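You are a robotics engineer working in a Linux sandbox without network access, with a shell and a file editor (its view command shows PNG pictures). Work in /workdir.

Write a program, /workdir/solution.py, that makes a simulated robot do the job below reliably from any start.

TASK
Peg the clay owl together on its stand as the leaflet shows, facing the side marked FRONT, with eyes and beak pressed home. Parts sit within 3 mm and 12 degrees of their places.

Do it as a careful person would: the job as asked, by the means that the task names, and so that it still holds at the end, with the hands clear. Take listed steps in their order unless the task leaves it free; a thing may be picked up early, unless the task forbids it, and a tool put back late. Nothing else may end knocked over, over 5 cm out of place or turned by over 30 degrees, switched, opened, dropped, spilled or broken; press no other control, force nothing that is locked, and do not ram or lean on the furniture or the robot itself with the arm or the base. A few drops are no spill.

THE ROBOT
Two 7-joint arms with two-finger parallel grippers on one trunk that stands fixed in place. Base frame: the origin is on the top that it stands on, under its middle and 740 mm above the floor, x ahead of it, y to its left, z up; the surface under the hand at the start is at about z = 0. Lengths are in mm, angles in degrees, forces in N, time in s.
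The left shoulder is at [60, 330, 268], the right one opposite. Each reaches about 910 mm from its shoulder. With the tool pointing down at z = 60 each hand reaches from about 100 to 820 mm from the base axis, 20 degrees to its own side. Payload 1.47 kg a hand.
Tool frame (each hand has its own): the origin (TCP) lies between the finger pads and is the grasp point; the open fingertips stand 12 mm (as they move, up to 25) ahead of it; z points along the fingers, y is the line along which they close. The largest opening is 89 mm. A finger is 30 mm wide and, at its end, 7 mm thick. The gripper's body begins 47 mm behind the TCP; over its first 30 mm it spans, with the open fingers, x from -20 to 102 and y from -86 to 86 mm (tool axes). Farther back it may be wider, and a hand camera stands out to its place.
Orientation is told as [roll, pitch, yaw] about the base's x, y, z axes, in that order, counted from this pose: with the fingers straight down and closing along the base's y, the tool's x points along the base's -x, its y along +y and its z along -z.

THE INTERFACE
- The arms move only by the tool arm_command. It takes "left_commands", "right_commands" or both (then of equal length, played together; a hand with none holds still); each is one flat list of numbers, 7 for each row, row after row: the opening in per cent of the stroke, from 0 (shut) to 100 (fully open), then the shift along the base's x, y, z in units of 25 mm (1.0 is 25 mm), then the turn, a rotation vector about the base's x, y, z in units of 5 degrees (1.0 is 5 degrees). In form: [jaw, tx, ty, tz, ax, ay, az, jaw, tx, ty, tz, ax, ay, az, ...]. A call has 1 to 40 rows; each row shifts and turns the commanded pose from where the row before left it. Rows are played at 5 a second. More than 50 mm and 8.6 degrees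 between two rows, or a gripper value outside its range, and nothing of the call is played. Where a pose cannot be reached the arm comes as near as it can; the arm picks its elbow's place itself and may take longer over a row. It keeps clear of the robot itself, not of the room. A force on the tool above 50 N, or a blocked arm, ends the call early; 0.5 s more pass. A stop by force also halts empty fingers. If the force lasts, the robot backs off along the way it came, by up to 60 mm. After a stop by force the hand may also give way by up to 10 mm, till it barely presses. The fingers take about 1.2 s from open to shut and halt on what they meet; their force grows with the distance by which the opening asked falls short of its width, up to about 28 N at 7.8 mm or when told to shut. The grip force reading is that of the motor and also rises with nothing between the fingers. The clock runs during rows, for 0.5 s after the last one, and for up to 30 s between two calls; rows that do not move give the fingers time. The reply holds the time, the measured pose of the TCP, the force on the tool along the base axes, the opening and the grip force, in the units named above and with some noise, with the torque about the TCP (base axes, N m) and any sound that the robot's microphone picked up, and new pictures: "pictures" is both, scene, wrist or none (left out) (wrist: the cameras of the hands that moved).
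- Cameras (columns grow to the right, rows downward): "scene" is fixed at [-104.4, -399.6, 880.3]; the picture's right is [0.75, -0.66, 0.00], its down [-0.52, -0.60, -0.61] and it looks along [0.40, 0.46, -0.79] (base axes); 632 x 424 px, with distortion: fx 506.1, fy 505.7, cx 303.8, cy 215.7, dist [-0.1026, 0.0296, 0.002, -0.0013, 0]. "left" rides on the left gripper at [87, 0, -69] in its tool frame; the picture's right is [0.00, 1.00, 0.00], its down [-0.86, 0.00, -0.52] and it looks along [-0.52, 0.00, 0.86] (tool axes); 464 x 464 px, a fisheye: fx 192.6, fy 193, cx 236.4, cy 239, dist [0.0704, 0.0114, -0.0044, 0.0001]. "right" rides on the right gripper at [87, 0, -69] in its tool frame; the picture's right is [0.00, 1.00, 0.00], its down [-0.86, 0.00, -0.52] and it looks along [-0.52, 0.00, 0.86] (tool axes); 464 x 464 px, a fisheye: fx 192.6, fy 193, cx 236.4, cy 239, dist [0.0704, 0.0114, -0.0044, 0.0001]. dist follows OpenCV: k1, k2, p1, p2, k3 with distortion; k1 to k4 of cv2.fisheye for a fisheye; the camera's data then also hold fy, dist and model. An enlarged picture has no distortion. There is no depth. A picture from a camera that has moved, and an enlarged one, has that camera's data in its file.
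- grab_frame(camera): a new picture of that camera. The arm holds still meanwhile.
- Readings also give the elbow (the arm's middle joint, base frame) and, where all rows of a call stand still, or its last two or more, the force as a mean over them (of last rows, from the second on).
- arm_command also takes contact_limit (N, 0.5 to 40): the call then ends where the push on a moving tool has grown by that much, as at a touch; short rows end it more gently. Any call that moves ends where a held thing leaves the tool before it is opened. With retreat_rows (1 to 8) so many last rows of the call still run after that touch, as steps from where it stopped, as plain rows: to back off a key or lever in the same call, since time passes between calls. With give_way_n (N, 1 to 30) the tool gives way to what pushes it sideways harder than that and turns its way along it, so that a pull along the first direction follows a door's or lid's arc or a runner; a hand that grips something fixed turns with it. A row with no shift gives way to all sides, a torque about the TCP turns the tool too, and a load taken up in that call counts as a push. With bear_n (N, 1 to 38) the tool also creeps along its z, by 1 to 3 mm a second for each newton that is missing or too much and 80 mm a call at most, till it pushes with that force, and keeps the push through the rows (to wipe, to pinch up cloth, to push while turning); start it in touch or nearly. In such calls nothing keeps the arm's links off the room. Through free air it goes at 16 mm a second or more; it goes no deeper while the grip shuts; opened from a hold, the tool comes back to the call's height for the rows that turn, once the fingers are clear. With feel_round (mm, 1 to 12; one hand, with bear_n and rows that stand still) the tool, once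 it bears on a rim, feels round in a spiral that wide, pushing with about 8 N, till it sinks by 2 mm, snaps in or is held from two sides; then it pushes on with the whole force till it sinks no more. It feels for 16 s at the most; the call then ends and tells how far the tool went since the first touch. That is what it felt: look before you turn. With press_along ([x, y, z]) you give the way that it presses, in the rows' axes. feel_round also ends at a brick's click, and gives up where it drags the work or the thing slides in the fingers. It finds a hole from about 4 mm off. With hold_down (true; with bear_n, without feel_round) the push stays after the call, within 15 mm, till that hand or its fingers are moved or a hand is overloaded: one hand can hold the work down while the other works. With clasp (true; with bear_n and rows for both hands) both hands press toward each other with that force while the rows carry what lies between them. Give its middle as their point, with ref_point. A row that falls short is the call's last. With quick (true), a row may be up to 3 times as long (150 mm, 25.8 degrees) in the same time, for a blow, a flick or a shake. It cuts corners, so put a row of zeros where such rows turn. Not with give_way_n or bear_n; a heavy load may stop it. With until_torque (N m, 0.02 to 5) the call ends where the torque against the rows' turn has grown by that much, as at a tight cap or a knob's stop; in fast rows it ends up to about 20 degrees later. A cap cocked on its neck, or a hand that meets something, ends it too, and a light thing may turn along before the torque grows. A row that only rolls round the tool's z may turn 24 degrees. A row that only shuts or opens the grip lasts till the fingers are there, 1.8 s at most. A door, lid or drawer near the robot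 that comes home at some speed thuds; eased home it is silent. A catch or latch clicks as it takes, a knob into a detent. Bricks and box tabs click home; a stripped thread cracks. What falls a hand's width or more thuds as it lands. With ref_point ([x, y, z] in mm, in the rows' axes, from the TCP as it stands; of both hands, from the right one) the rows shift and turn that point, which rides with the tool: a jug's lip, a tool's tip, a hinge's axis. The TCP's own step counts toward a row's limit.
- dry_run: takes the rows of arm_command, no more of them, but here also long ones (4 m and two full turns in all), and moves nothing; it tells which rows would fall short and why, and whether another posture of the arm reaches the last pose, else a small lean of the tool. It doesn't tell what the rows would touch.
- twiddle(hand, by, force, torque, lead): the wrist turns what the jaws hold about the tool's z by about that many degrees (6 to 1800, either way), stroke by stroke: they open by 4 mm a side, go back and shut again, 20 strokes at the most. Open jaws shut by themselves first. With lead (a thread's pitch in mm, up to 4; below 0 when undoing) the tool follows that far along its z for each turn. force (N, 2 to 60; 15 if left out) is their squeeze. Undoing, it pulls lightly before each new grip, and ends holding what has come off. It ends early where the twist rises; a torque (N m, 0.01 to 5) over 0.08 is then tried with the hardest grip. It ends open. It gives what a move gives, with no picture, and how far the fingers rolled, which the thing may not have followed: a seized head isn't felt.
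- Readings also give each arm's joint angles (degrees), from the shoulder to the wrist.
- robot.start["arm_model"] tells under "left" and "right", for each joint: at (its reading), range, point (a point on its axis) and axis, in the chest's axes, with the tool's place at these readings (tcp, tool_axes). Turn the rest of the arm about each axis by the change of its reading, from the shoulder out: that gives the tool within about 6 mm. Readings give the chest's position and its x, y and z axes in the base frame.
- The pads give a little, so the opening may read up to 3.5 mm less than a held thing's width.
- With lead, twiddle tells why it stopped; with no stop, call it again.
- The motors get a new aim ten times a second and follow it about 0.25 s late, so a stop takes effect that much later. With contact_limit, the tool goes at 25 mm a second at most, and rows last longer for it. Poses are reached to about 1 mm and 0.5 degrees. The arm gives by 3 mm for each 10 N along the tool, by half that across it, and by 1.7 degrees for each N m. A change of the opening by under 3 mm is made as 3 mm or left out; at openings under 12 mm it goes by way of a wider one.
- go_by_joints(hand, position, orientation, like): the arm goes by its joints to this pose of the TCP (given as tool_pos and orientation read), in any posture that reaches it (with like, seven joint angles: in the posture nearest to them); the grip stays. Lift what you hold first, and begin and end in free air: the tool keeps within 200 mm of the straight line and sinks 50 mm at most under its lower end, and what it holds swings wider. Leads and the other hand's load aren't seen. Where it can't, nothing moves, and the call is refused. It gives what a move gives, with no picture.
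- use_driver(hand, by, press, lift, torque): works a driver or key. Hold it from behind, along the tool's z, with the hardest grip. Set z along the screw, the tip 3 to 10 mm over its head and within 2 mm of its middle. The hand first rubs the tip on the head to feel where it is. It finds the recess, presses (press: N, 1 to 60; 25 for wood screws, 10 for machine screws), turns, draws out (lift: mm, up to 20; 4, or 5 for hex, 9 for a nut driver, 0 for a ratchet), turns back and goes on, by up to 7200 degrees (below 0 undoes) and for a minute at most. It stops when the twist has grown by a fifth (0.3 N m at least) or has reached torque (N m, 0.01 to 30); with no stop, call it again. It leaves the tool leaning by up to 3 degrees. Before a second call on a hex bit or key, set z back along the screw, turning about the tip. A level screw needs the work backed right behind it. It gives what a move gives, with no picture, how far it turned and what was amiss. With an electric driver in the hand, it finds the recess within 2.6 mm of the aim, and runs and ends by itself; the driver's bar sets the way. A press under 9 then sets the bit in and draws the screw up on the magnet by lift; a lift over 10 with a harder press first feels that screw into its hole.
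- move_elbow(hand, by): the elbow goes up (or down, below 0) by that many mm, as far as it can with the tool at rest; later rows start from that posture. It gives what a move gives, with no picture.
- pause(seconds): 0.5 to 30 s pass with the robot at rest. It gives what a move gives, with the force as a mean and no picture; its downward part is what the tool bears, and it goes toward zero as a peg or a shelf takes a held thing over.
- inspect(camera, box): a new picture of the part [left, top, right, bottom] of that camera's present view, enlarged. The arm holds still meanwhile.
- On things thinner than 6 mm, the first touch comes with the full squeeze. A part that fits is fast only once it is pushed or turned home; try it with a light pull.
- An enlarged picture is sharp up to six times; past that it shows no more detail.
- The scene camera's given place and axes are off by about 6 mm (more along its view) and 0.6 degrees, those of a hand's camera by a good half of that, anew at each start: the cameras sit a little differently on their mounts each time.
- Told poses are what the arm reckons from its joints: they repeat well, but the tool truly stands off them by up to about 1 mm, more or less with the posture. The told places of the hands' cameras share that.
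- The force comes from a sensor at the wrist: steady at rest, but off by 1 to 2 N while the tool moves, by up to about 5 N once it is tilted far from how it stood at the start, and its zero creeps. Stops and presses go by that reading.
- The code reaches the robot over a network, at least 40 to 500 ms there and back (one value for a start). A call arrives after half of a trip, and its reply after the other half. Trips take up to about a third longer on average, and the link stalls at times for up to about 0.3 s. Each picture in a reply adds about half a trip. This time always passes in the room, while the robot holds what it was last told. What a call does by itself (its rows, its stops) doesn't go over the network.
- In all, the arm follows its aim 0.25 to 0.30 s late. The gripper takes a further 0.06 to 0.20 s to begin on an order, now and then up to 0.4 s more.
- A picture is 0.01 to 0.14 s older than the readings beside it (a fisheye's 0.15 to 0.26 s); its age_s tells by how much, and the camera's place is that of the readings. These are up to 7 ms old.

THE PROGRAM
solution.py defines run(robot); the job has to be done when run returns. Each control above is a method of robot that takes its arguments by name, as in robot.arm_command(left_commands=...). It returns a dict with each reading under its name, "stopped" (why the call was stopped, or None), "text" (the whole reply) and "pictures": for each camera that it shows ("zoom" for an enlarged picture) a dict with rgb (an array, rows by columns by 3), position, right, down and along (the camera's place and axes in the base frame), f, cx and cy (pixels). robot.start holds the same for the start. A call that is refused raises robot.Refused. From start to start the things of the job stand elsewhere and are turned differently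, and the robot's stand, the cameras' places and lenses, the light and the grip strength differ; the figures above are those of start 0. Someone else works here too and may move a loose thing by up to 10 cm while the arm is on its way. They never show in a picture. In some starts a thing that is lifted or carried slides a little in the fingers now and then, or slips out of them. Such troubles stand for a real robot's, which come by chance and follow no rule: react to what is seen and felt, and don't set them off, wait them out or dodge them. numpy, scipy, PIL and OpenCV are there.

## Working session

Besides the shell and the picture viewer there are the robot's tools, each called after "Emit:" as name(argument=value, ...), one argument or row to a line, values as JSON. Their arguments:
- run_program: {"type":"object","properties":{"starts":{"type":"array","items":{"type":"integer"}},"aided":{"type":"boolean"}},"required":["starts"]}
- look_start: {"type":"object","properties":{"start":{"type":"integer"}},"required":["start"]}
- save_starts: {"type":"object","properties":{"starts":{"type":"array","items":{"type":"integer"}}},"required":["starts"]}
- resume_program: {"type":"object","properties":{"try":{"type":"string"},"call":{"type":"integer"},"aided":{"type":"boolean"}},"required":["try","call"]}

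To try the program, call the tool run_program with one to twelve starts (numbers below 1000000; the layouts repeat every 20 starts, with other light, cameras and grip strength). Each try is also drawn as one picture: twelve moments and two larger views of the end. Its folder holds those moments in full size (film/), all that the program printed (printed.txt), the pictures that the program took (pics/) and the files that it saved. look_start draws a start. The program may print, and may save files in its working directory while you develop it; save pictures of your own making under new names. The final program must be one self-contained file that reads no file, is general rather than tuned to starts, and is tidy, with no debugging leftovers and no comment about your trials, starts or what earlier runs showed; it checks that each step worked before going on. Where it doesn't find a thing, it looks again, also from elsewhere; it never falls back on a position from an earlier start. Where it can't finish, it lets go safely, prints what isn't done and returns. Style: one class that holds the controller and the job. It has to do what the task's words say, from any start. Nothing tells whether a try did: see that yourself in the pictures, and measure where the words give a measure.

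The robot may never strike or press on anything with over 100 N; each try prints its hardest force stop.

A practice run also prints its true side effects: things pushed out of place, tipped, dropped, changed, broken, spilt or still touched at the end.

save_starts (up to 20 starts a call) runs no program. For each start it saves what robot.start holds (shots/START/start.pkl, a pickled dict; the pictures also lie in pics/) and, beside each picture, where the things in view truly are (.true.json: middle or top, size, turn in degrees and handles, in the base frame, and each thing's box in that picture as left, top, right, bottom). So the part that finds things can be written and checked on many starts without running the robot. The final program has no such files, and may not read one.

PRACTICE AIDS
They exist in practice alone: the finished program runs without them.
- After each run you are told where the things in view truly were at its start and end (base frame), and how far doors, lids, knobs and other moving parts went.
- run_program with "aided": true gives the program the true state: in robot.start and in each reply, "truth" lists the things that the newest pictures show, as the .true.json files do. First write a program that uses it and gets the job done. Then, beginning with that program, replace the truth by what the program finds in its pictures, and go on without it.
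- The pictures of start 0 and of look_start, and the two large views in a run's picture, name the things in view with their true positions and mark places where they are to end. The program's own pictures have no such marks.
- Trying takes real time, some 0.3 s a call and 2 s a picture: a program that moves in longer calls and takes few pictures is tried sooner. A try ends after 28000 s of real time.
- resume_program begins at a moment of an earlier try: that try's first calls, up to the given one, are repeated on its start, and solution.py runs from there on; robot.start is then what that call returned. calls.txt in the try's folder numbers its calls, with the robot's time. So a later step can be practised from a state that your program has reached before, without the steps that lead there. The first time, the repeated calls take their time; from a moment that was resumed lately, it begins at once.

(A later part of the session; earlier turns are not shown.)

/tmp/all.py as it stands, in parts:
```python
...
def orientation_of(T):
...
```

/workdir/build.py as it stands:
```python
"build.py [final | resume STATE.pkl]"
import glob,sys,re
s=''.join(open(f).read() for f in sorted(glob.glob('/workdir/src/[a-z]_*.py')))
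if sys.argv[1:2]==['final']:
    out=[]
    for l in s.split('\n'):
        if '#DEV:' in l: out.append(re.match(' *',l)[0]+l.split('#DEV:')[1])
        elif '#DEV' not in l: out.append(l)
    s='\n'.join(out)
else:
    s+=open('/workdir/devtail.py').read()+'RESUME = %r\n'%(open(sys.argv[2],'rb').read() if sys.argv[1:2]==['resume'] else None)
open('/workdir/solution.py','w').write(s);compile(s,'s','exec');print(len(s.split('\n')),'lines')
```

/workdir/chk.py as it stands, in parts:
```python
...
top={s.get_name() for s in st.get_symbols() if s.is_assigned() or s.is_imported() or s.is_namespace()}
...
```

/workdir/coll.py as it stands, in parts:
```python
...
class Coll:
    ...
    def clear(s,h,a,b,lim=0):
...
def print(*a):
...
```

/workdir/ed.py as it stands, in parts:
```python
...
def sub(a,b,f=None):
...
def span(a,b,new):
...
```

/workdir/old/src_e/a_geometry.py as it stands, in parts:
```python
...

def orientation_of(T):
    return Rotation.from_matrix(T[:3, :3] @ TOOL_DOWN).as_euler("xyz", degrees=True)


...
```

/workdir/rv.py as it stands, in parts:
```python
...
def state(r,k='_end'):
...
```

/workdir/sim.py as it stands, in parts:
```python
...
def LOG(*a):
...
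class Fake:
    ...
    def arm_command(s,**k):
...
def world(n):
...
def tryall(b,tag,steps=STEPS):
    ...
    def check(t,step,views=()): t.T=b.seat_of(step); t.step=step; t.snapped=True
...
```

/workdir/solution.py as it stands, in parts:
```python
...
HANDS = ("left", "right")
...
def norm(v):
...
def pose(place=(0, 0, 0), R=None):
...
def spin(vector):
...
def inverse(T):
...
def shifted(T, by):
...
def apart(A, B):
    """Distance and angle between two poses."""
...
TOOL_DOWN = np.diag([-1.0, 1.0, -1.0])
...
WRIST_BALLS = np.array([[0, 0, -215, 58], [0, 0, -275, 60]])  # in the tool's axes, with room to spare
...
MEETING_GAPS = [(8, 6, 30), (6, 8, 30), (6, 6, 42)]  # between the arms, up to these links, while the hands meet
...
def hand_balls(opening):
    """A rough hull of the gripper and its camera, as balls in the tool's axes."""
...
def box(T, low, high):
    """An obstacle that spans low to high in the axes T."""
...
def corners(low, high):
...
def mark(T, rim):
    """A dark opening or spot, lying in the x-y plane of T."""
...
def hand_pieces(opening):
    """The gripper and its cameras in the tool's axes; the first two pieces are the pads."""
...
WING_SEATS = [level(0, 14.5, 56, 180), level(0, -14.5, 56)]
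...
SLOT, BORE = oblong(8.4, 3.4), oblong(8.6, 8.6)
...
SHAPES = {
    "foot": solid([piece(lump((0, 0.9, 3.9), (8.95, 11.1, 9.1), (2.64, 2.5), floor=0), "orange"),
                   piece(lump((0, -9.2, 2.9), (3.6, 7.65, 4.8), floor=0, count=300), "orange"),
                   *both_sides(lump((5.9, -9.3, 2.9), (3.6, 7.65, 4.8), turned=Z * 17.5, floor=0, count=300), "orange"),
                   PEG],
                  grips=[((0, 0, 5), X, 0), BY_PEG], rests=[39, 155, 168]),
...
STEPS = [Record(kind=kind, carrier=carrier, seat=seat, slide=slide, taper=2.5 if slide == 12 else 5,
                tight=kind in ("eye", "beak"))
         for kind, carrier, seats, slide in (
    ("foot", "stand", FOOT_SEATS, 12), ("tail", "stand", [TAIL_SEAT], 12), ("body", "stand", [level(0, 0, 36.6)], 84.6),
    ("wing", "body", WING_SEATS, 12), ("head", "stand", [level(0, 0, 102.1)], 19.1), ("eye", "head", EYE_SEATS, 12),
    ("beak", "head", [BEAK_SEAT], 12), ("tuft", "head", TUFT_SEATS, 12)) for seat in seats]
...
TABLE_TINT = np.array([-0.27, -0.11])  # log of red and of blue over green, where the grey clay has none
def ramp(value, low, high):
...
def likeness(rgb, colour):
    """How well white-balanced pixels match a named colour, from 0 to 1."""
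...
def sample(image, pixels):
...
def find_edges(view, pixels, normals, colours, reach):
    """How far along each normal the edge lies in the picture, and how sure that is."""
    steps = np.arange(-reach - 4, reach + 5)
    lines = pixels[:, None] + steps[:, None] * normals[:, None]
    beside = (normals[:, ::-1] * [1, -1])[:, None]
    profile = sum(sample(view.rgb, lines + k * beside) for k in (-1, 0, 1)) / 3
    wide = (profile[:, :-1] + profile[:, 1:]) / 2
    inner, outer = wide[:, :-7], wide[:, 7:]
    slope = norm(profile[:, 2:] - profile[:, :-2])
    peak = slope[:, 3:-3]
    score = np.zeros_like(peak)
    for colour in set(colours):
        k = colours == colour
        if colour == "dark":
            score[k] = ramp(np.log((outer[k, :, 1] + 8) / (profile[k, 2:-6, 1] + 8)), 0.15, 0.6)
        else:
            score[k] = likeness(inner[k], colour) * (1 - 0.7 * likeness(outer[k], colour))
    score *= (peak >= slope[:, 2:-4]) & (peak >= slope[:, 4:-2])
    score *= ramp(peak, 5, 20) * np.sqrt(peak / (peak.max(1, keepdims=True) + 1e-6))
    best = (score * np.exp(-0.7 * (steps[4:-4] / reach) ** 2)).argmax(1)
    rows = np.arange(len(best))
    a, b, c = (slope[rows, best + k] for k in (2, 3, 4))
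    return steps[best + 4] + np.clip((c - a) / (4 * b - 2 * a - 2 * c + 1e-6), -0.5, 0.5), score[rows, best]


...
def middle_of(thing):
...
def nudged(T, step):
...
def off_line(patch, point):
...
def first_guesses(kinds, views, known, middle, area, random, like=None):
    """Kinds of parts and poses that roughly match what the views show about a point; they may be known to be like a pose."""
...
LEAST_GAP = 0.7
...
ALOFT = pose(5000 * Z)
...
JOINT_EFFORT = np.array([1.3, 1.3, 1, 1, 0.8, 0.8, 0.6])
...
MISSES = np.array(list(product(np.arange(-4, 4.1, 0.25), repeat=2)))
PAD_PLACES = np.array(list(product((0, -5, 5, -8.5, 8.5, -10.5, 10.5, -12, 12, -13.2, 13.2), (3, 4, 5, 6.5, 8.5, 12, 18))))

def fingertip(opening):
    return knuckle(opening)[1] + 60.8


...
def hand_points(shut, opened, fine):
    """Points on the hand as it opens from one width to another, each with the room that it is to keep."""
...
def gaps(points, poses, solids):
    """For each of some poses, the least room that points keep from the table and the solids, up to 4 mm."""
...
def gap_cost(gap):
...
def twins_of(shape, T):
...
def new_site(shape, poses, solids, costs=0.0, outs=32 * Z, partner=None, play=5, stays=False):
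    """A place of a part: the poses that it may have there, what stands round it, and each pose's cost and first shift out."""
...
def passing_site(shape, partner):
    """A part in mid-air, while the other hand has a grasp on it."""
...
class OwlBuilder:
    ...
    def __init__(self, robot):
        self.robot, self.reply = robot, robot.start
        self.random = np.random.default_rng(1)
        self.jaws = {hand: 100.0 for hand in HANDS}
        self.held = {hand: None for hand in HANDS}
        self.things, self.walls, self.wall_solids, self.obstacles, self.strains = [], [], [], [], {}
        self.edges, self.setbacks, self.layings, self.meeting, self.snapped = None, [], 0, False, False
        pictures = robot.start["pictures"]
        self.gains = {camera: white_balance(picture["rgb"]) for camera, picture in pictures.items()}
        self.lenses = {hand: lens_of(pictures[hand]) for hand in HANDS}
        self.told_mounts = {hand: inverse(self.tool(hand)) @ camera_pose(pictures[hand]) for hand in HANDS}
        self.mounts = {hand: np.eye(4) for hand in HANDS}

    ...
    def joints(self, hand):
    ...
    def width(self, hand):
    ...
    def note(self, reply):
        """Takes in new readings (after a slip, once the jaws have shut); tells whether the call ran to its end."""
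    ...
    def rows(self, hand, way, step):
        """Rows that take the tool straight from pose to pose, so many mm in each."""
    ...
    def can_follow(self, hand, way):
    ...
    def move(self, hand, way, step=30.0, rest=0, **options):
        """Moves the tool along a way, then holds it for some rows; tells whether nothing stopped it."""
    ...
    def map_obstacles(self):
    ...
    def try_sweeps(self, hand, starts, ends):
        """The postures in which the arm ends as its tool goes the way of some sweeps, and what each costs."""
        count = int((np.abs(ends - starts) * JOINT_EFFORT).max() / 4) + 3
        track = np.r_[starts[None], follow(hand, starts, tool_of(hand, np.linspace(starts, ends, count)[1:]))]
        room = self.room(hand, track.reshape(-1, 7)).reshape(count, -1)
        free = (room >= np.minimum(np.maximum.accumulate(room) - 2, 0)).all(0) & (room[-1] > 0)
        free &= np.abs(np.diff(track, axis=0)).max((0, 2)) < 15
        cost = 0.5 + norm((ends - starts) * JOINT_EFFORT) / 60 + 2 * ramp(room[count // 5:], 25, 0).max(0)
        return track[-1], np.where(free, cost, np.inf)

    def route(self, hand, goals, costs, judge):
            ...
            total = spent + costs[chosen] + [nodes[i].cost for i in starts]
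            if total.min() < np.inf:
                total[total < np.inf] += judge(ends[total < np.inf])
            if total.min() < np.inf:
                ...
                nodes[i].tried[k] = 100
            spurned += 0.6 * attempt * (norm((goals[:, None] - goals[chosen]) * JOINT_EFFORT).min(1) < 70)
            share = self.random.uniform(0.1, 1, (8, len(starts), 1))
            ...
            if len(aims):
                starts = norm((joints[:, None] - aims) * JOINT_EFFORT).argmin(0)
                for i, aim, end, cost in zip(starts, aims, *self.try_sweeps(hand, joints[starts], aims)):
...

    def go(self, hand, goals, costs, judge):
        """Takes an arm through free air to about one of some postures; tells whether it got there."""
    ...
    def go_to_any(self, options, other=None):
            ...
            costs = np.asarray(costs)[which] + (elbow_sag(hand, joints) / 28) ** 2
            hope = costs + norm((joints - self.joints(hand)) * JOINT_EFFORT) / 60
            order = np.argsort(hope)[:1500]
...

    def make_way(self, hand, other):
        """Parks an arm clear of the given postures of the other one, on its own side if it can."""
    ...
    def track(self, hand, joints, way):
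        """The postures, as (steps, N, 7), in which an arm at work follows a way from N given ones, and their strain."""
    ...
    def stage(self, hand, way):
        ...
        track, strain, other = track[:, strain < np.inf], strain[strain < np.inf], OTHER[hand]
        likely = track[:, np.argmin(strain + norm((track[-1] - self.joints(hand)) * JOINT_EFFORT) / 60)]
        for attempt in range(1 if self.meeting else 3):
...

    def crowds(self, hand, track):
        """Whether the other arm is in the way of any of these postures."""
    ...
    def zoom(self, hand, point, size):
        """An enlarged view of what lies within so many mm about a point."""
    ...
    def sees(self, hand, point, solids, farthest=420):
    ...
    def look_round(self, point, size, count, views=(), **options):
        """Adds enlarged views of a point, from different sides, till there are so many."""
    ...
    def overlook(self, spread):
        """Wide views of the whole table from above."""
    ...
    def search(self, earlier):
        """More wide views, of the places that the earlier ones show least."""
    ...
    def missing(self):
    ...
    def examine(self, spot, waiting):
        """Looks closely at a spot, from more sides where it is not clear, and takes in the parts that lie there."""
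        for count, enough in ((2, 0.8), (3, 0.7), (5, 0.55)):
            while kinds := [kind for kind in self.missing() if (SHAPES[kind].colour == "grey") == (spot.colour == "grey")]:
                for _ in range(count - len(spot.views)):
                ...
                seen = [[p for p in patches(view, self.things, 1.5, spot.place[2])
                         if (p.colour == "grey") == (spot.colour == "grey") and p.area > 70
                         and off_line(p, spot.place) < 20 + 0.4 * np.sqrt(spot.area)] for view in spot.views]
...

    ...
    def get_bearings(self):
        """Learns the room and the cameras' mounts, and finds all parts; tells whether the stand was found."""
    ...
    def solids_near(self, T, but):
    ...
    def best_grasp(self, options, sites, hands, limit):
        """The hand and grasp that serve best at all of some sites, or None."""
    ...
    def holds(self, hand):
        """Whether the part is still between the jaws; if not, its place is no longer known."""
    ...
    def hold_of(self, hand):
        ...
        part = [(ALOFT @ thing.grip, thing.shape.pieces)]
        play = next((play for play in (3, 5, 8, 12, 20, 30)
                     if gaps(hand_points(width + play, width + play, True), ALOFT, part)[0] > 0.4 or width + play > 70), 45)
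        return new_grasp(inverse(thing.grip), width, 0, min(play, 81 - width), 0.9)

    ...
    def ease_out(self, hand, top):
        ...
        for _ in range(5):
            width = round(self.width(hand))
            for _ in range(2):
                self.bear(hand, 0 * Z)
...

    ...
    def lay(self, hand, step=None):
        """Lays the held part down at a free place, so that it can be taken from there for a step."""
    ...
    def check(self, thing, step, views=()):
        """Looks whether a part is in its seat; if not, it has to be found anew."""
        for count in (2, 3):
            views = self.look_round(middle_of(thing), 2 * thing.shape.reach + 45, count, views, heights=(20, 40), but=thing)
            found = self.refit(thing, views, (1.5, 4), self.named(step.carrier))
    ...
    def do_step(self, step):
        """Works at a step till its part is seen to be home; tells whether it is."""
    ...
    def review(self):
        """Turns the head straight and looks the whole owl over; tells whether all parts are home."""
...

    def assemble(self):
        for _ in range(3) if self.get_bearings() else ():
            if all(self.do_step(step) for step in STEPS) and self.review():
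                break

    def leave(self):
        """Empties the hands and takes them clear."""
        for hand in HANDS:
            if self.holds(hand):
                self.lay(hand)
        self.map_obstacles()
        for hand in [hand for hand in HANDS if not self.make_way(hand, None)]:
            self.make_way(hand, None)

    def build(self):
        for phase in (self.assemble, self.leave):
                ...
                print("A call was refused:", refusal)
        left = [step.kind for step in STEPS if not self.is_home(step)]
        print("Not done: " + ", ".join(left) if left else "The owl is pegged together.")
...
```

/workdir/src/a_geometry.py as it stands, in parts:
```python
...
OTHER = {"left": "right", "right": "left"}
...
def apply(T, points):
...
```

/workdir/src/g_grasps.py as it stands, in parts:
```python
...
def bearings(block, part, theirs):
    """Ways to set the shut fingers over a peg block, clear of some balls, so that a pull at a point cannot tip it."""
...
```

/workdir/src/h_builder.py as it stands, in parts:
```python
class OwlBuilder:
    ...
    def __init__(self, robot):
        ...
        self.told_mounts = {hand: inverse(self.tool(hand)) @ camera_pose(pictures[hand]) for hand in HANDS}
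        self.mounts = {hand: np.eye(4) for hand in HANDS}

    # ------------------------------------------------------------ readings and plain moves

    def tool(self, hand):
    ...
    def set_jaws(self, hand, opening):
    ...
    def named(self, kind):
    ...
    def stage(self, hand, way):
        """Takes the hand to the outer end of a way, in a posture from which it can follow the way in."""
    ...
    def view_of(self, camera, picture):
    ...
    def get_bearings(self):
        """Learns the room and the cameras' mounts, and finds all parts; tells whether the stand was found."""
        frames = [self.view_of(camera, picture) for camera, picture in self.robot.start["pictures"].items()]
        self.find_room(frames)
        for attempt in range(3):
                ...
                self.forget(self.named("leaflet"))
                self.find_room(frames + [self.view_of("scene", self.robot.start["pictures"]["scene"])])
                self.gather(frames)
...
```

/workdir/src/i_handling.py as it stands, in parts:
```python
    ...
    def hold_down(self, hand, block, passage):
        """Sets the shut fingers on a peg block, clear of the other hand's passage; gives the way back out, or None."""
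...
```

```bash
cd /workdir; sed -n 1,12p sim.py; for f in src/*.py; do grep -v '#DEV' $f | awk -v f=$f 'length>120 {print length": "$0}'; done; cat rv.py | head -40
```

```text
import os;os.environ['OPENBLAS_NUM_THREADS']='1'
"offline planner test with truth"
import warnings;warnings.simplefilter('ignore')
import glob,sys,json,pickle,time
_s=''.join(open(f).read() for f in sorted(glob.glob('/workdir/src/[a-z]_*.py')));open('/tmp/all.py','w').write(_s);exec(compile(_s,'/tmp/all.py','exec'))
np.set_printoptions(precision=2,suppress=True,linewidth=200,legacy='1.25')
def LOG(*a):
    if os.environ.get('V'): print(*a)
def SHOW(*a): pass
def truth(n):
    T={}
    for c in('scene','left','right'):
123:     pad = np.array([[s * x, b, c] for s in (-1, 1) for b in (-26, -19) for x, c in ((15.2, 22), (15.2, 58.5), (13, 60.8))])
121:                   [mark(level(0, 0, 65.5), BORE), mark(spin(X * 180), BORE)] + [mark(seat, SLOT) for seat in WING_SEATS],
125:                       piece(np.r_[corners((6, -210, 0), (193, 210, 3)), corners((140, -208, 255), (143, 208, 257))], None)]),
127:     return np.exp([TABLE_TINT[0] - np.median(red[top]), 0, TABLE_TINT[1] - np.median(blue[top])]) * 110 / np.median(light[top])
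126:     return Record(kind=kind, shape=SHAPES[kind], T=T, doubt=doubt, step=None, agreement=0.0, seen=0, snapped=False, pressed=0)
122:     return Record(T=pose(eye, np.diag([1.0, -1, -1])), rgb=sample(view.rgb, pixels), shown=sample(view.shown, pixels) > 0,
123:                 patch.colour = name if name == "grey" else "orange" if np.median((red + blue)[inside]) < -0.12 else "brown"
125:     mask = light < 0.45 * cv2.morphologyEx(light, cv2.MORPH_CLOSE, wide) if colour == "dark" else likeness(rgb, colour) > 0.7
123:     """Places where two views agree on what may be an eye's pupil or its pin, with the poses that the eye may then have."""
125:                 if (off_line(pair[0], place) < 1.5 and max(s.area for s in pair) > least and pair[0].way @ pair[1].way < 0.97
125:     """Kinds of parts and poses that roughly match what the views show about a point; they may be known to be like a pose."""
123: PAD_PLACES = np.array(list(product((0, -5, 5, -8.5, 8.5, -10.5, 10.5, -12, 12, -13.2, 13.2), (3, 4, 5, 6.5, 8.5, 12, 18))))
124:             edges = (np.abs(PAD_PLACES) * [-1, 1] + [15.2, 0] - np.abs(half * axis @ R[:, ::2])) / (2 if shape.bulky else 1)
125:     return [new_grasp(pose(top) @ spin(Z * roll) @ spin(Y * lean) @ inverse(pose(touches[lean])), 0) for roll, lean in turns]
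121:     for place in top.middle + (top.half - (9, 9, 0)) * list(product(np.linspace(-1, 1, 7), np.linspace(-1, 1, 13), [1])):
126:     """A place of a part: the poses that it may have there, what stands round it, and each pose's cost and first shift out."""
123:     return Record(shape=shape, poses=np.array(poses), solids=solids, costs=np.broadcast_to(costs, len(poses)), stays=stays,
121:     return new_site(shape, twins_of(shape, ALOFT), [(ALOFT @ partner.tool, hand_pieces(partner.width))], partner=partner)
122:     ours, theirs = (np.c_[apply(g.tool, hand_balls(g.width)[:, :3]), hand_balls(g.width)[:, 3]] for g in (grasp, partner))
128:                 gap = min(gap, gaps(hand_points(a.width, a.width + 10, True), passage, passing_site(shape, b).solids).min() - 1,
123:                           way=np.array([shifted(grasp.tool, out * length) for length in (0, 32, lengths[clear.argmax()])]))
122:         return all(self.note(self.robot.arm_command(**{hand + "_commands": np.ravel(rows[i:i + 40]).tolist()}, **options))
121:         for our_last, their_last, gap in [(8, 8, 42)] if not working else MEETING_GAPS if self.meeting else [(8, 1, 42)]:
125:         """Sweeps that take the tool to where one of the goal postures has it, and the arm to a posture that the judge likes.
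121:             hope = norm((joints[:, None] - goals) * JOINT_EFFORT) / 60 + [0.5 * node.cost + node.tried for node in nodes]
123:                         nodes.append(Record(joints=end, cost=nodes[i].cost + cost, legs=nodes[i].legs + [(joints[i], aim)],
123:                 return (not self.crowds(hand, inward) or self.make_way(other, inward)) and self.can_follow(hand, way[::-1])
124:             spot.odds = min(spot.area, 300) * min(len(spot.lines), 3) / (1 if spot.colour != "grey" else 20 if smear else 2)
123:             while kinds := [kind for kind in self.missing() if (SHAPES[kind].colour == "grey") == (spot.colour == "grey")]:
127:             frames = self.search(earlier) if attempt % 3 else frames if frames and not attempt else self.overlook(25 * attempt)
124:                     views = self.look_round(middle_of(thing), 2.3 * thing.shape.reach, 2 + attempt, distance=300, but=thing)
124:         return sum(0.5 + 6 * ramp(norm(np.divide(apart(tool, T), (60, 30))), 1, 0.3) for h, T in self.setbacks if h == hand)
124:         balls = np.r_[hand_balls(least + 7), WRIST_BALLS, np.zeros((0, 4)) if site.stays else [[*middle, site.shape.reach]]]
124:         """How to pick a part up: for its seat, else for passing it to the other hand, else for laying it down elsewhere."""
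124:                      if gaps(hand_points(width + play, width + play, True), ALOFT, part)[0] > 0.4 or width + play > 70), 45)
121:         """Fits a part, and what is to carry it, anew to fresh views; tells whether it was found (None: it is hidden)."""
125:             guesses = first_guesses([thing.kind], views, known, middle_of(thing), 2 * thing.shape.area, self.random, thing.T)
127:             self.obstacles += [box(passage[0], (-60, -70, -150), (60, 70, 0)), box(passage[0], (0, -35, -130), (125, 35, -45))]
130:             plan = self.best_grasp(options, [new_site(block.shape, [block.T], solids, 0, 20 * Z, play=0, stays=True)], [hand], 45)
123:         """Frees the held part if it sticks in a peg block, which the other hand then holds down; failing that, lets go."""
124:         """Holds the part out, low and beside the stand, where the other hand can follow a way given in this tool's axes."""
122:         turns = Rotation.from_euler("yxz", self.random.uniform(-1, 1, (500, 3)) * (180, 25, 45), degrees=True).as_matrix()
121:             gap = gaps(hand_points(width, width + 3, True), shifted(tool, seat[:3, 2]), self.solids_near(seat, thing))[0]
125:                 back, aside = max(step.slide + 4 - off[2], 4), way[((norm(MISSES[:, None] - MISSES) < 0.55) @ odds).argmax()]
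129:         views = [self.zoom(h, middle_of(thing), 2 * thing.shape.reach + 45) for h in HANDS if self.sees(h, middle_of(thing), [])]
124:             views = self.look_round(middle_of(thing), 2 * thing.shape.reach + 45, count, views, heights=(20, 40), but=thing)
121:                     self.move(hand, nudged(thing.T, np.r_[0, 0, 0, yaw]) @ inverse(thing.grip), rest=2, contact_limit=15)
121:         """Takes the held part to its seat, or to the other hand if that gets there better, or else back to the table."""
"load saved views of a run: views,things,known = load('014.3','c183')"
from sim import *
def rundir(r): return (glob.glob('/workdir/runs/'+r.replace('.','_start'))+glob.glob('/workdir/runs/%s_*'%r))[0]
def files(r,p='*'): return sorted(glob.glob(rundir(r)+'/dbg/*_%s_*.pkl'%p if p[0]=='c' else rundir(r)+'/dbg/%s.pkl'%p))
def loadf(f):
    d=pickle.load(open(f,'rb'))
    V=[Record(rgb=np.float32(cv2.imdecode(v['rgb'],1))/.7,T=v['T'],lens=v['lens'],hand=v['hand'],slack=v['slack'],reply=v['reply'],shown=None,robot=robot_solids(v['reply'])+[(np.eye(4),TRUNK.pieces)]) for v in d['views']]
    return V,[new_thing(*t) for t in d['things']],[new_thing(*t) for t in d['known']]
def load(r,p,k=0): return loadf(files(r,p)[k])
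def state(r,k='_end'):
    st=pickle.load(open(rundir(r)+'/state%s.pkl'%k,'rb')); n=int(rundir(r).split('start')[-1])%20
    b=OwlBuilder(Fake(n))
    for k,v in st.items(): setattr(b,k,v)
    b.robot.r=dict(st['reply'],stopped=None); b.things=[]
    for kind,T,step,ag in st['things']:
        t=new_thing(kind,T); t.step=None if step is None else STEPS[step]; t.agreement=ag; t.snapped=True; b.things.append(t)
    b.map_obstacles()
    return b
def wire(im,v,solids,col=(0,255,0)):
    for T,ps in solids:
        for p in ps:
            u=project(v,apply(T,p.points))
            cv2.polylines(im,[(cv2.convexHull(u.astype(np.float32))*16).astype(np.int32)],True,col,1,cv2.LINE_AA,4)
    return im
def img(v,g=1.1): return np.clip(v.rgb*g,0,255).astype(np.uint8)
def save(ims,cols=3,size=464):
    ims=[cv2.resize(i,(size,size),interpolation=cv2.INTER_AREA) for i in ims]; cols=min(cols,len(ims))
    while len(ims)%cols: ims.append(ims[0]*0)
    cv2.imwrite('/workdir/v/a.jpg',np.vstack([np.hstack(ims[i:i+cols]) for i in range(0,len(ims),cols)])[...,::-1])
def holding(r,k,c,hand):
    "builder as it was after the in-hand refit at call c"
    b=state(r,k); V,T,K=load(r,c); b.reply=V[-1].reply; b.robot.r=dict(b.reply,stopped=None)
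    t=[x for x in b.things if x.kind==T[0].kind and x.step is None]
    t=max(t,key=lambda x:min(norm(x.T[:3,3]-y.T[:3,3]) for y in K)); t.T=T[0].T; t.grip=inverse(b.tool(hand))@t.T; b.held[hand]=t; b.jaws[hand]=0; b.map_obstacles()
    return b,t
```

```bash
cd /workdir; cat > /tmp/e2.py <<'EOF'
from ed import *
P=[
('''    pad = np.array([[s * x, b, c] for s in (-1, 1) for b in (-26, -19) for x, c in ((15.2, 22), (15.2, 58.5), (13, 60.8))])''',
 '''    pad = np.array([[s * x, b, c] for s in (-1, 1) for b in (-26, -19)
                    for x, c in ((15.2, 22), (15.2, 58.5), (13, 60.8))])'''),
('''mark(spin(X * 180), BORE)] + [mark(seat, SLOT) for seat in WING_SEATS],''','''mark(spin(X * 180), BORE)]
                  + [mark(seat, SLOT) for seat in WING_SEATS],'''),
('''corners((140, -208, 255), (143, 208, 257))], None)]),''','''corners((140, -208, 255), (143, 208, 257))],
                            None)]),'''),
('''    return np.exp([TABLE_TINT[0] - np.median(red[top]), 0, TABLE_TINT[1] - np.median(blue[top])]) * 110 / np.median(light[top])''',
 '''    gains = np.exp([TABLE_TINT[0] - np.median(red[top]), 0, TABLE_TINT[1] - np.median(blue[top])])
    return gains * 110 / np.median(light[top])'''),
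('''step=None, agreement=0.0, seen=0, snapped=False, pressed=0)''','''agreement=0.0, seen=0,
                  step=None, snapped=False, pressed=0)'''),
('''    return Record(T=pose(eye, np.diag([1.0, -1, -1])), rgb=sample(view.rgb, pixels), shown=sample(view.shown, pixels) > 0,
                  lens=Record(K=np.array([[f, 0, cx], [0, f, cy], [0, 0, 1]]), model=None, dist=()), robot=[])''',
 '''    lens = Record(K=np.array([[f, 0, cx], [0, f, cy], [0, 0, 1]]), model=None, dist=())
    return Record(T=pose(eye, np.diag([1.0, -1, -1])), lens=lens, robot=[],
                  rgb=sample(view.rgb, pixels), shown=sample(view.shown, pixels) > 0)'''),
('''                patch.colour = name if name == "grey" else "orange" if np.median((red + blue)[inside]) < -0.12 else "brown"
''','''                shade = "orange" if np.median((red + blue)[inside]) < -0.12 else "brown"
                patch.colour = name if name == "grey" else shade
'''),
('''    mask = light < 0.45 * cv2.morphologyEx(light, cv2.MORPH_CLOSE, wide) if colour == "dark" else likeness(rgb, colour) > 0.7
''','''    if colour == "dark":
        mask = light < 0.45 * cv2.morphologyEx(light, cv2.MORPH_CLOSE, wide)
    else:
        mask = likeness(rgb, colour) > 0.7
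'''),
('''an eye's pupil or its pin, with the poses that the eye may then have."""''','''an eye's pupil or its pin, with the eye's possible poses."""'''),
('''                if (off_line(pair[0], place) < 1.5 and max(s.area for s in pair) > least and pair[0].way @ pair[1].way < 0.97
                        and abs(place[2] - z) < 40 and all(norm(place - sign.place) > 4 for sign in signs)):''',
 '''                if (off_line(pair[0], place) < 1.5 and max(s.area for s in pair) > least
                        and pair[0].way @ pair[1].way < 0.97 and abs(place[2] - z) < 40
                        and all(norm(place - sign.place) > 4 for sign in signs)):'''),
('''"""Kinds of parts and poses that roughly match what the views show about a point; they may be known to be like a pose."""''',
 '''"""Kinds and poses of parts that roughly match what the views show about a point; like is a likely pose."""'''),
('''-13.2, 13.2), (3, 4, 5, 6.5, 8.5, 12, 18))))''','''-13.2, 13.2),
                                   (3, 4, 5, 6.5, 8.5, 12, 18))))  # aside from a pad's middle, and back from its tip'''),
('''            edges = (np.abs(PAD_PLACES) * [-1, 1] + [15.2, 0] - np.abs(half * axis @ R[:, ::2])) / (2 if shape.bulky else 1)
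''','''            edges = np.abs(PAD_PLACES) * [-1, 1] + [15.2, 0] - np.abs(half * axis @ R[:, ::2])
            edges /= 2 if shape.bulky else 1
'''),
('''@ inverse(pose(touches[lean])), 0) for roll, lean in turns]''','''@ inverse(pose(touches[lean])), 0)
            for roll, lean in turns]'''),
('''    for place in top.middle + (top.half - (9, 9, 0)) * list(product(np.linspace(-1, 1, 7), np.linspace(-1, 1, 13), [1])):
''','''    for share in product(np.linspace(-1, 1, 7), np.linspace(-1, 1, 13), [1]):
        place = top.middle + (top.half - (9, 9, 0)) * share
'''),
('''"""A place of a part: the poses that it may have there, what stands round it, and each pose's cost and first shift out."""
    return Record(shape=shape, poses=np.array(poses), solids=solids, costs=np.broadcast_to(costs, len(poses)), stays=stays,
                  outs=np.broadcast_to(outs, (len(poses), 3)), partner=partner, play=play, rough={}, checked={})''',
 '''"""A place of a part: its possible poses there, what stands round it, and each pose's cost and first shift out."""
    return Record(shape=shape, poses=np.array(poses), solids=solids, partner=partner, play=play, stays=stays,
                  costs=np.broadcast_to(costs, len(poses)), outs=np.broadcast_to(outs, (len(poses), 3)),
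                  rough={}, checked={})'''),
('''    return new_site(shape, twins_of(shape, ALOFT), [(ALOFT @ partner.tool, hand_pieces(partner.width))], partner=partner)''',
 '''    solids = [(ALOFT @ partner.tool, hand_pieces(partner.width))]
    return new_site(shape, twins_of(shape, ALOFT), solids, partner=partner)'''),
('''hand_balls(g.width)[:, 3]] for g in (grasp, partner))''','''hand_balls(g.width)[:, 3]]
                    for g in (grasp, partner))'''),
('''                gap = min(gap, gaps(hand_points(a.width, a.width + 10, True), passage, passing_site(shape, b).solids).min() - 1,
                          gaps(hand_points(a.width + 10, a.width + 10, True), passage, [(ALOFT, shape.pieces)]).min())
        if gap > LEAST_GAP:
            return Record(cost=float(gap_cost(gap)), opening=grasp.width + 10,
                          way=np.array([shifted(grasp.tool, out * length) for length in (0, 32, lengths[clear.argmax()])]))''',
 '''                wide = a.width + 10
                gap = min(gap, gaps(hand_points(a.width, wide, True), passage, passing_site(shape, b).solids).min() - 1,
                          gaps(hand_points(wide, wide, True), passage, [(ALOFT, shape.pieces)]).min())
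        if gap > LEAST_GAP:
            way = np.array([shifted(grasp.tool, out * length) for length in (0, 32, lengths[clear.argmax()])])
            return Record(cost=float(gap_cost(gap)), opening=grasp.width + 10, way=way)'''),
('''        return all(self.note(self.robot.arm_command(**{hand + "_commands": np.ravel(rows[i:i + 40]).tolist()}, **options))
                   for i in range(0, len(rows), 40))''',
 '''        calls = [{hand + "_commands": np.ravel(rows[i:i + 40]).tolist()} for i in range(0, len(rows), 40)]
        return all(self.note(self.robot.arm_command(**commands, **options)) for commands in calls)'''),
('''        for our_last, their_last, gap in [(8, 8, 42)] if not working else MEETING_GAPS if self.meeting else [(8, 1, 42)]:
''','''        wanted = [(8, 8, 42)] if not working else MEETING_GAPS if self.meeting else [(8, 1, 42)]
        for our_last, their_last, gap in wanted:
'''),
('''"""Sweeps that take the tool to where one of the goal postures has it, and the arm to a posture that the judge likes.''',
 '''"""Sweeps that take the tool to where a goal posture has it, and the arm to a posture that the judge likes.'''),
('''            hope = norm((joints[:, None] - goals) * JOINT_EFFORT) / 60 + [0.5 * node.cost + node.tried for node in nodes]
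''','''            hope = effort(joints[:, None], goals) + [0.5 * node.cost + node.tried for node in nodes]
'''),
('''                        nodes.append(Record(joints=end, cost=nodes[i].cost + cost, legs=nodes[i].legs + [(joints[i], aim)],
                                            tried=np.zeros(len(goals))))''',
 '''                        nodes.append(Record(joints=end, cost=nodes[i].cost + cost, tried=np.zeros(len(goals)),
                                            legs=nodes[i].legs + [(joints[i], aim)]))'''),
('''                return (not self.crowds(hand, inward) or self.make_way(other, inward)) and self.can_follow(hand, way[::-1])''',
 '''                clear = not self.crowds(hand, inward) or self.make_way(other, inward)
                return clear and self.can_follow(hand, way[::-1])'''),
('''            spot.odds = min(spot.area, 300) * min(len(spot.lines), 3) / (1 if spot.colour != "grey" else 20 if smear else 2)''',
 '''            doubt = 1 if spot.colour != "grey" else 20 if smear else 2
            spot.odds = min(spot.area, 300) * min(len(spot.lines), 3) / doubt'''),
('''        for count, enough in ((2, 0.8), (3, 0.7), (5, 0.55)):
            while kinds := [kind for kind in self.missing() if (SHAPES[kind].colour == "grey") == (spot.colour == "grey")]:''',
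 '''        grey = spot.colour == "grey"
        for count, enough in ((2, 0.8), (3, 0.7), (5, 0.55)):
            while kinds := [kind for kind in self.missing() if (SHAPES[kind].colour == "grey") == grey]:'''),
('''if (p.colour == "grey") == (spot.colour == "grey") and p.area > 70''','''if (p.colour == "grey") == grey and p.area > 70'''),
('''            frames = self.search(earlier) if attempt % 3 else frames if frames and not attempt else self.overlook(25 * attempt)
''','''            if attempt or not frames:
                frames = self.search(earlier) if attempt % 3 else self.overlook(25 * attempt)
'''),
('''                    views = self.look_round(middle_of(thing), 2.3 * thing.shape.reach, 2 + attempt, distance=300, but=thing)''',
 '''                    size = 2.3 * thing.shape.reach
                    views = self.look_round(middle_of(thing), size, 2 + attempt, distance=300, but=thing)'''),
('''        return sum(0.5 + 6 * ramp(norm(np.divide(apart(tool, T), (60, 30))), 1, 0.3) for h, T in self.setbacks if h == hand)''',
 '''        """What it costs that a hand has already tried this step, the more so with its tool near this pose."""
        tried = [T for whose, T in self.setbacks if whose == hand]
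        return sum(0.5 + 6 * ramp(norm(np.divide(apart(tool, T), (60, 30))), 1, 0.3) for T in tried)'''),
('''        balls = np.r_[hand_balls(least + 7), WRIST_BALLS, np.zeros((0, 4)) if site.stays else [[*middle, site.shape.reach]]]
''','''        carried = np.zeros((0, 4)) if site.stays else [[*middle, site.shape.reach]]
        balls = np.r_[hand_balls(least + 7), WRIST_BALLS, carried]
'''),
('''"""How to pick a part up: for its seat, else for passing it to the other hand, else for laying it down elsewhere."""''',
 '''"""How to pick a part up: for its seat, else for passing it on, else for laying it down elsewhere."""'''),
('''        play = next((play for play in (3, 5, 8, 12, 20, 30)
                     if gaps(hand_points(width + play, width + play, True), ALOFT, part)[0] > 0.4 or width + play > 70), 45)''',
 '''        play = next((play for play in (3, 5, 8, 12, 20, 30) if width + play > 70
                     or gaps(hand_points(width + play, width + play, True), ALOFT, part)[0] > 0.4), 45)'''),
('''"""Fits a part, and what is to carry it, anew to fresh views; tells whether it was found (None: it is hidden)."""''',
 '''"""Fits a part, and what is to carry it, to fresh views; tells whether it was found (None: it is hidden)."""'''),
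('''            guesses = first_guesses([thing.kind], views, known, middle_of(thing), 2 * thing.shape.area, self.random, thing.T)''',
 '''            area = 2 * thing.shape.area
            guesses = first_guesses([thing.kind], views, known, middle_of(thing), area, self.random, thing.T)'''),
('''(60, 70, 0)), box(passage[0], (0, -35, -130), (125, 35, -45))]
            plan = self.best_grasp(options, [new_site(block.shape, [block.T], solids, 0, 20 * Z, play=0, stays=True)], [hand], 45)''',
 '''(60, 70, 0)),
                               box(passage[0], (0, -35, -130), (125, 35, -45))]
            site = new_site(block.shape, [block.T], solids, 0, 20 * Z, play=0, stays=True)
            plan = self.best_grasp(options, [site], [hand], 45)'''),
('''"""Frees the held part if it sticks in a peg block, which the other hand then holds down; failing that, lets go."""''',
 '''"""Frees the held part if it sticks in a peg block, which the other hand then holds down; or else lets go."""'''),
('''"""Holds the part out, low and beside the stand, where the other hand can follow a way given in this tool's axes."""''',
 '''"""Holds the part out, low and beside the stand, where the other hand can follow a way in this tool's axes."""'''),
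('''        turns = Rotation.from_euler("yxz", self.random.uniform(-1, 1, (500, 3)) * (180, 25, 45), degrees=True).as_matrix()''',
 '''        angles = self.random.uniform(-1, 1, (500, 3)) * (180, 25, 45)
        turns = Rotation.from_euler("yxz", angles, degrees=True).as_matrix()'''),
('''            width = round(self.width(hand))
            gap = gaps(hand_points(width, width + 3, True), shifted(tool, seat[:3, 2]), self.solids_near(seat, thing))[0]''',
 '''            width, solids = round(self.width(hand)), self.solids_near(seat, thing)
            gap = gaps(hand_points(width, width + 3, True), shifted(tool, seat[:3, 2]), solids)[0]'''),
('''                back, aside = max(step.slide + 4 - off[2], 4), way[((norm(MISSES[:, None] - MISSES) < 0.55) @ odds).argmax()]''',
 '''                chances = (norm(MISSES[:, None] - MISSES) < 0.55) @ odds
                back, aside = max(step.slide + 4 - off[2], 4), way[chances.argmax()]'''),
('''        views = [self.zoom(h, middle_of(thing), 2 * thing.shape.reach + 45) for h in HANDS if self.sees(h, middle_of(thing), [])]
        self.check(thing, step, views)''',
 '''        middle, size = middle_of(thing), 2 * thing.shape.reach + 45
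        self.check(thing, step, [self.zoom(h, middle, size) for h in HANDS if self.sees(h, middle, [])])'''),
('''        for count in (2, 3):
            views = self.look_round(middle_of(thing), 2 * thing.shape.reach + 45, count, views, heights=(20, 40), but=thing)''',
 '''        size = 2 * thing.shape.reach + 45
        for count in (2, 3):
            views = self.look_round(middle_of(thing), size, count, views, heights=(20, 40), but=thing)'''),
('''                    self.move(hand, nudged(thing.T, np.r_[0, 0, 0, yaw]) @ inverse(thing.grip), rest=2, contact_limit=15)''',
 '''                    turned = nudged(thing.T, np.r_[0, 0, 0, yaw])
                    self.move(hand, turned @ inverse(thing.grip), rest=2, contact_limit=15)'''),
('''"""Takes the held part to its seat, or to the other hand if that gets there better, or else back to the table."""''',
 '''"""Takes the held part to its seat, or to the other hand if that gets there better, or else to the table."""'''),
('''def fingertip(opening):''','''def effort(a, b):
    """What it costs an arm to go from one posture to another."""
    return norm((a - b) * JOINT_EFFORT) / 60


def fingertip(opening):'''),
('''0.5 + norm((ends - starts) * JOINT_EFFORT) / 60 + 2''','''0.5 + effort(starts, ends) + 2'''),
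('''(norm((goals[:, None] - goals[chosen]) * JOINT_EFFORT).min(1) < 70)''','''(effort(goals[:, None], goals[chosen]).min(1) < 1.2)'''),
('''norm((joints[:, None] - aims) * JOINT_EFFORT).argmin(0)''','''effort(joints[:, None], aims).argmin(0)'''),
('''costs + norm((joints - self.joints(hand)) * JOINT_EFFORT) / 60''','''costs + effort(self.joints(hand), joints)'''),
('''strain + norm((track[-1] - self.joints(hand)) * JOINT_EFFORT) / 60''','''strain + effort(self.joints(hand), track[-1])'''),
]
for a,b in P: sub(a,b)
span('    def assemble(self):','    def leave(self):','''    def assemble(self):
        """Goes through the leaflet's steps, as far as they are not done; tells whether the owl is whole."""
        self.oriented = self.oriented or self.get_bearings()
        return self.oriented and all(self.do_step(step) for step in STEPS) and self.review()

''')
span('    def build(self):','        left = [step.kind','''    def attempt(self, phase):
        """Runs a phase of the job; a refused call or another fault ends it as not done."""
        self.meeting = False
        try:
            return phase()
        except Exception as fault:
            LOG(traceback.format_exc())  #DEV
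            print(f"Interrupted by {fault!r}")
            return False

    def build(self):
        for phase in (self.assemble, self.leave):
            for _ in range(4):
                if self.attempt(phase):
                    break
''')
span('    def leave(self):','    def attempt(self','''    def leave(self):
        """Empties the hands and takes them clear; tells whether that worked."""
        self.setbacks = []
        for hand in HANDS:
            if self.holds(hand):
                self.lay(hand)
        self.map_obstacles()
        return all([self.make_way(hand, None) and not self.holds(hand) for hand in HANDS])

''')
sub('''        self.edges, self.setbacks, self.layings, self.meeting, self.snapped = None, [], 0, False, False
''','''        self.edges, self.setbacks, self.layings = None, [], 0
        self.oriented = self.meeting = self.snapped = False
''')
EOF
PYTHONPATH=. python3 /tmp/e2.py; python3 - <<'EOF'
s=open('/workdir/sim.py').read()
if 'def orientation_of' not in s:
    s=s.replace("def LOG(*a):","def orientation_of(T): return Rotation.from_matrix(T[:3,:3]@TOOL_DOWN).as_euler('xyz',degrees=True)\nimport traceback\ndef LOG(*a):",1); open('/workdir/sim.py','w').write(s)
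EOF
python3 build.py final; python3 chk.py; awk 'length>120' solution.py; cat sims.sh; sed -n 14,200p sim.py | cut -c1-220
```

```text
2502 lines
#!/bin/bash
# sims.sh out n... : offline sim on 2 cpus
o=$1; shift; printf '%s\n' "$@" | xargs -P2 -I{} sh -c "python3 sim.py {} 2>&1 | tail -4" > $o
    for c in('scene','left','right'):
        for t in json.load(open(f'shots/{n}/pics/000_{c}.true.json'))['things']: T[t['name'],tuple(t['centre'])]=t
    return list(T.values())
class Fake:
    class Refused(Exception): pass
    def __init__(s,n): s.start=pickle.load(open(f'shots/{n}/start.pkl','rb')); s.r=dict(s.start,stopped=None); s.n=0
    def arm_command(s,**k):
        s.r=dict(s.r,text='');s.n+=1
        for hand in HANDS:
            if hand+'_commands' in k:
                T=tool_pose(s.r,hand);W=[]
                for r in np.reshape(k[hand+'_commands'],(-1,7)):
                    assert norm(r[1:4])<=2 and norm(r[4:])*5<=8.6
                    T=pose(T[:3,3]+r[1:4]*25,turn(r[4:]*5)@T[:3,:3]);W.append(T);s.rows+=1
                s.r[hand+'_joint angles']=follow(hand,s.r[hand+'_joint angles'],W)[-1,0];s.r[hand+'_tool_pos']=T[:3,3];s.r[hand+'_orientation']=orientation_of(T);s.r[hand+'_width']=r[0]*.888 if r[0] else s.shut(hand)
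        return s.r
    rows=0
    def pause(s,seconds): return s.r
    def dry_run(s,**k): return dict(text="")
def world(n):
    b=OwlBuilder(Fake(n)); tr=truth(n)
    st=np.array([t for t in tr if 'tall' in t['name']][0]['centre'][:2])-[63,200]
    b.edges=np.array([st+[-430,-600],st+[388,600]])
    import builtins
    g=globals(); old=g['table_edges']; g['table_edges']=lambda f:(b.edges,(False,True)); ff=b.find_fixtures; b.find_fixtures=lambda f:None; b.find_room([]); g['table_edges']=old
    b.things=[new_thing('stand',level(*st,0))]
    for t in tr:
        k=t['name'].replace('owl ','').replace('ear ','').replace('peg ',''); s=SHAPES[k]; y,ti=t['yaw'],t['tilt']
        R={'wing':turn(Z*(y+90))@(turn(-X*ti) if ti<85 else turn(Y*ti)),'head':turn(Z*(y+90)),'body':turn(Z*(y+90))}.get(k,turn(Z*(y+(0 if s.grips else 90)))@turn(X*ti))
        T=pose(t['centre']-R@s.middle,R); lo=lowest(s,T)
        if lo<2: T=shifted(T,-Z*lo)
        elif k in('eye','beak'): T[2,3]=22
        b.things.append(new_thing(k,T))
    return b
def tryall(b,tag,steps=STEPS):
    out=[]
    def shut(hand):
        if b.held[hand]: return b.width(hand)
        w=0
        for t in b.things:
            if t.shape.grips:
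                x,y,z=apply(inverse(b.tool(hand))@t.T,t.shape.skin).T
                y=y[(abs(x)<15.2)&(z<fingertip(b.width(hand)-10))&(z>-30)&(abs(y)<b.width(hand)/2)]
                if len(y): w=max(w,np.ptp(y))
        return w
    b.robot.shut=shut
    rng=np.random.default_rng(int(os.environ.get('S',0)))
    def refit(t,views,doubt,carrier=None):
        for h in HANDS:
            if b.held[h] is t and not carrier:
                t.T=nudged(t.T,np.r_[b.tool(h)[:3,:3]@rng.normal(0,[.5,.15,.5]),rng.normal(0,.8 if t.shape.reach<25 else .4,3)]); t.grip=inverse(b.tool(h))@t.T
        return True
    if not os.environ.get('AIM'): b.aim=lambda *a,**k:'left'
    b.refit=refit; b.frame=lambda h:None; b.zoom=lambda h,*a:b.camera(h); b.unmoved=lambda h:True; b.gather=lambda *a:None; b.forget=lambda t:(out.append('F'),b.place(t,shifted(t.T,-Z*lowest(t.shape,t.T)*(lowest(t.shape,
    def check(t,step,views=()): t.T=b.seat_of(step); t.step=step; t.snapped=True
    b.check=check; b.push_home=lambda h,t:None
    def wrap(name,f):
        g=getattr(b,name)
        def w(*a,**k):
            r=g(*a,**k); o=f(r,*a)
            if o: out.append(o)
            return r
        setattr(b,name,w)
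    tl=lambda a:'%.0f/%d'%(a.cost,angle_between(a.way[0][:3,2],-Z))
    wrap('take',lambda r,h,t,a:h[0]+tl(a)); wrap('insert',lambda r,h,s,a:'>'+tl(a)); wrap('pass_over',lambda r,*a:'P'); wrap('lay',lambda r,*a:'LAY')
    wrap('stage',lambda r,*a:not r and 'NOSTAGE'); wrap('offer',lambda r,*a:not r and 'NOOFFER'); wrap('plan',lambda r,t,s:not r and 'NONE' not in out[-1] and 'NONE@%s'%middle_of(t).round())
    wrap('aim',lambda r,*a:not r and 'noaim')
    for step in steps:
        t0=time.time(); out.append('| '+step.kind)
        cand=[t for t in b.things if t.kind==step.kind and t.step is None]
        if not cand: out.append('absent');continue
        if not b.do_step(step):
            out.append('FAILED'); b.held={h:None for h in HANDS}; cand[0].step=step
        b.seated(step).T=b.seat_of(step); out.append('(%.0fs)'%(time.time()-t0))
    print(tag,' '.join(out),'calls',b.robot.n,'rows',b.robot.rows,flush=True)
if __name__=='__main__':
    for n in map(int,sys.argv[1:]): tryall(world(n),n)
```

```bash
cd /workdir; cat > /tmp/e3.py <<'EOF'
from ed import *
sub('''        self.mounts = {hand: np.eye(4) for hand in HANDS}

    # ---''','''        self.mounts = {hand: np.eye(4) for hand in HANDS}
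        self.first_views = {camera: self.view_of(camera, picture) for camera, picture in pictures.items()}

    # ---''')
sub('''        frames = [self.view_of(camera, picture) for camera, picture in self.robot.start["pictures"].items()]
''','''        frames = list(self.first_views.values())
''')
sub('''[self.view_of("scene", self.robot.start["pictures"]["scene"])]''','''[self.first_views["scene"]]''')
EOF
PYTHONPATH=. python3 /tmp/e3.py; python3 build.py final; python3 chk.py; cat > /tmp/t1.py <<'EOF'
from rv import *
b=state('025.116',0)
t=min((t for t in b.things if t.kind=='foot'),key=lambda t:norm(middle_of(t)-[439,-365,24]))
blk=b.named('low block'); into=inverse(blk.T); print(apply(into,middle_of(t)))
p=b.plan(t,STEPS[0]); tool,hover,_=p.accesses[-1].way
balls=hand_balls(28); swept=np.concatenate([np.c_[apply(into @ T, balls[:, :3]), balls[:, 3]] for T in (tool,hover)])
t0=time.time(); o=bearings(blk.shape,apply(into,middle_of(t)),swept); print(len(o),time.time()-t0)
for g in o[:40:4]: print(round(g.cost,1),apply(g.tool,25*Z),g.tool[:3,2])
b.robot.shut=lambda h:20 if h==p.hand else 0
print(b.stage(p.hand,p.accesses[-1].way)); b.move(p.hand,p.accesses[-1].way[::-1]); b.set_jaws(p.hand,0); b.held[p.hand]=t; t.grip=inverse(b.tool(p.hand))@t.T
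b.meeting=True; os.environ['V']='1'
print(b.hold_down(OTHER[p.hand],blk,(tool,hover)) is not None)
EOF
(PYTHONPATH=. python3 /tmp/t1.py &  AIM=1 /usr/bin/env bash -c 'python3 -c "
import resource,sys
sys.argv=[\"sim.py\"]
from sim import *
tryall(world(1),1); print(resource.getrusage(resource.RUSAGE_SELF).ru_maxrss/1000,\"MB\")"'; wait)
```

```text
2503 lines
1 | foot r0/39 >3/0 (9s) | foot l0/1 F LAY l1/39 >9/0 (16s) | tail l0/2 P >1/0 (9s) | body r0/30 >1/29 (4s) | wing l0/5 >1/70 (5s) | wing r0/5 >9/60 (5s) | head r0/0 >1/0 (3s) | eye r0/40 >1/56 (10s) | eye l0/40 >5/64 (9s) | beak l0/30 >4/60 (5s) | tuft r1/5 P >1/1 (10s) | tuft l1/5 P >1/0 (6s) calls 316 rows 2980
307.484 MBTraceback (most recent call last):
  File "/tmp/t1.py", line 1, in <module>
    from rv import *
  File "/workdir/rv.py", line 2, in <module>
    from sim import *
  File "/workdir/sim.py", line 5, in <module>
    _s=''.join(open(f).read() for f in sorted(glob.glob('/workdir/src/[a-z]_*.py')));open('/tmp/all.py','w').write(_s);exec(compile(_s,'/tmp/all.py','exec'))
                                                                                                                       ~~~~^^^^^^^^^^^^^^^^^^^^^^^^^^^^^^^^^^
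  File "/tmp/all.py", line 6, in <module>
    import cv2
ModuleNotFoundError: No module named 'cv2'
```

```bash
cd /workdir; echo $PYTHONPATH; PYTHONPATH=.:$PYTHONPATH python3 /tmp/t1.py
```

```text
[  2.96 -75.2   23.87]
484 0.09171247482299805
5.5 [  0.38 -36.16  28.43] [ 0.04 -0.64 -0.77]
5.5 [ 11.58 -36.04  28.43] [-0.14 -0.63 -0.77]
6.2 [  0.3  -34.95  29.81] [ 0.05 -0.82 -0.57]
6.2 [ -5.69 -38.11  34.97] [-0.48 -0.66 -0.57]
6.2 [  3.2  -33.67  29.81] [ 0.57 -0.59 -0.57]
6.2 [  9.17 -33.15  29.81] [-0.65 -0.5  -0.57]
6.2 [ 17.3  -38.87  34.97] [ 0.38 -0.73 -0.57]
7.2 [-14.89 -35.8   28.43] [-0.23 -0.6  -0.77]
7.6 [  0.6  -27.25  29.32] [ 0.02 -0.42 -0.91]
7.9 [-11.3  -34.69  29.81] [ 0.27 -0.77 -0.57]
True
  HOLD (9.096641164681747, array([ 0.32, -0.56, -0.77]), array([  0.59, -27.17,  32.11]))
True
```

```bash
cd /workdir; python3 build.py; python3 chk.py
```

```text
2611 lines
```

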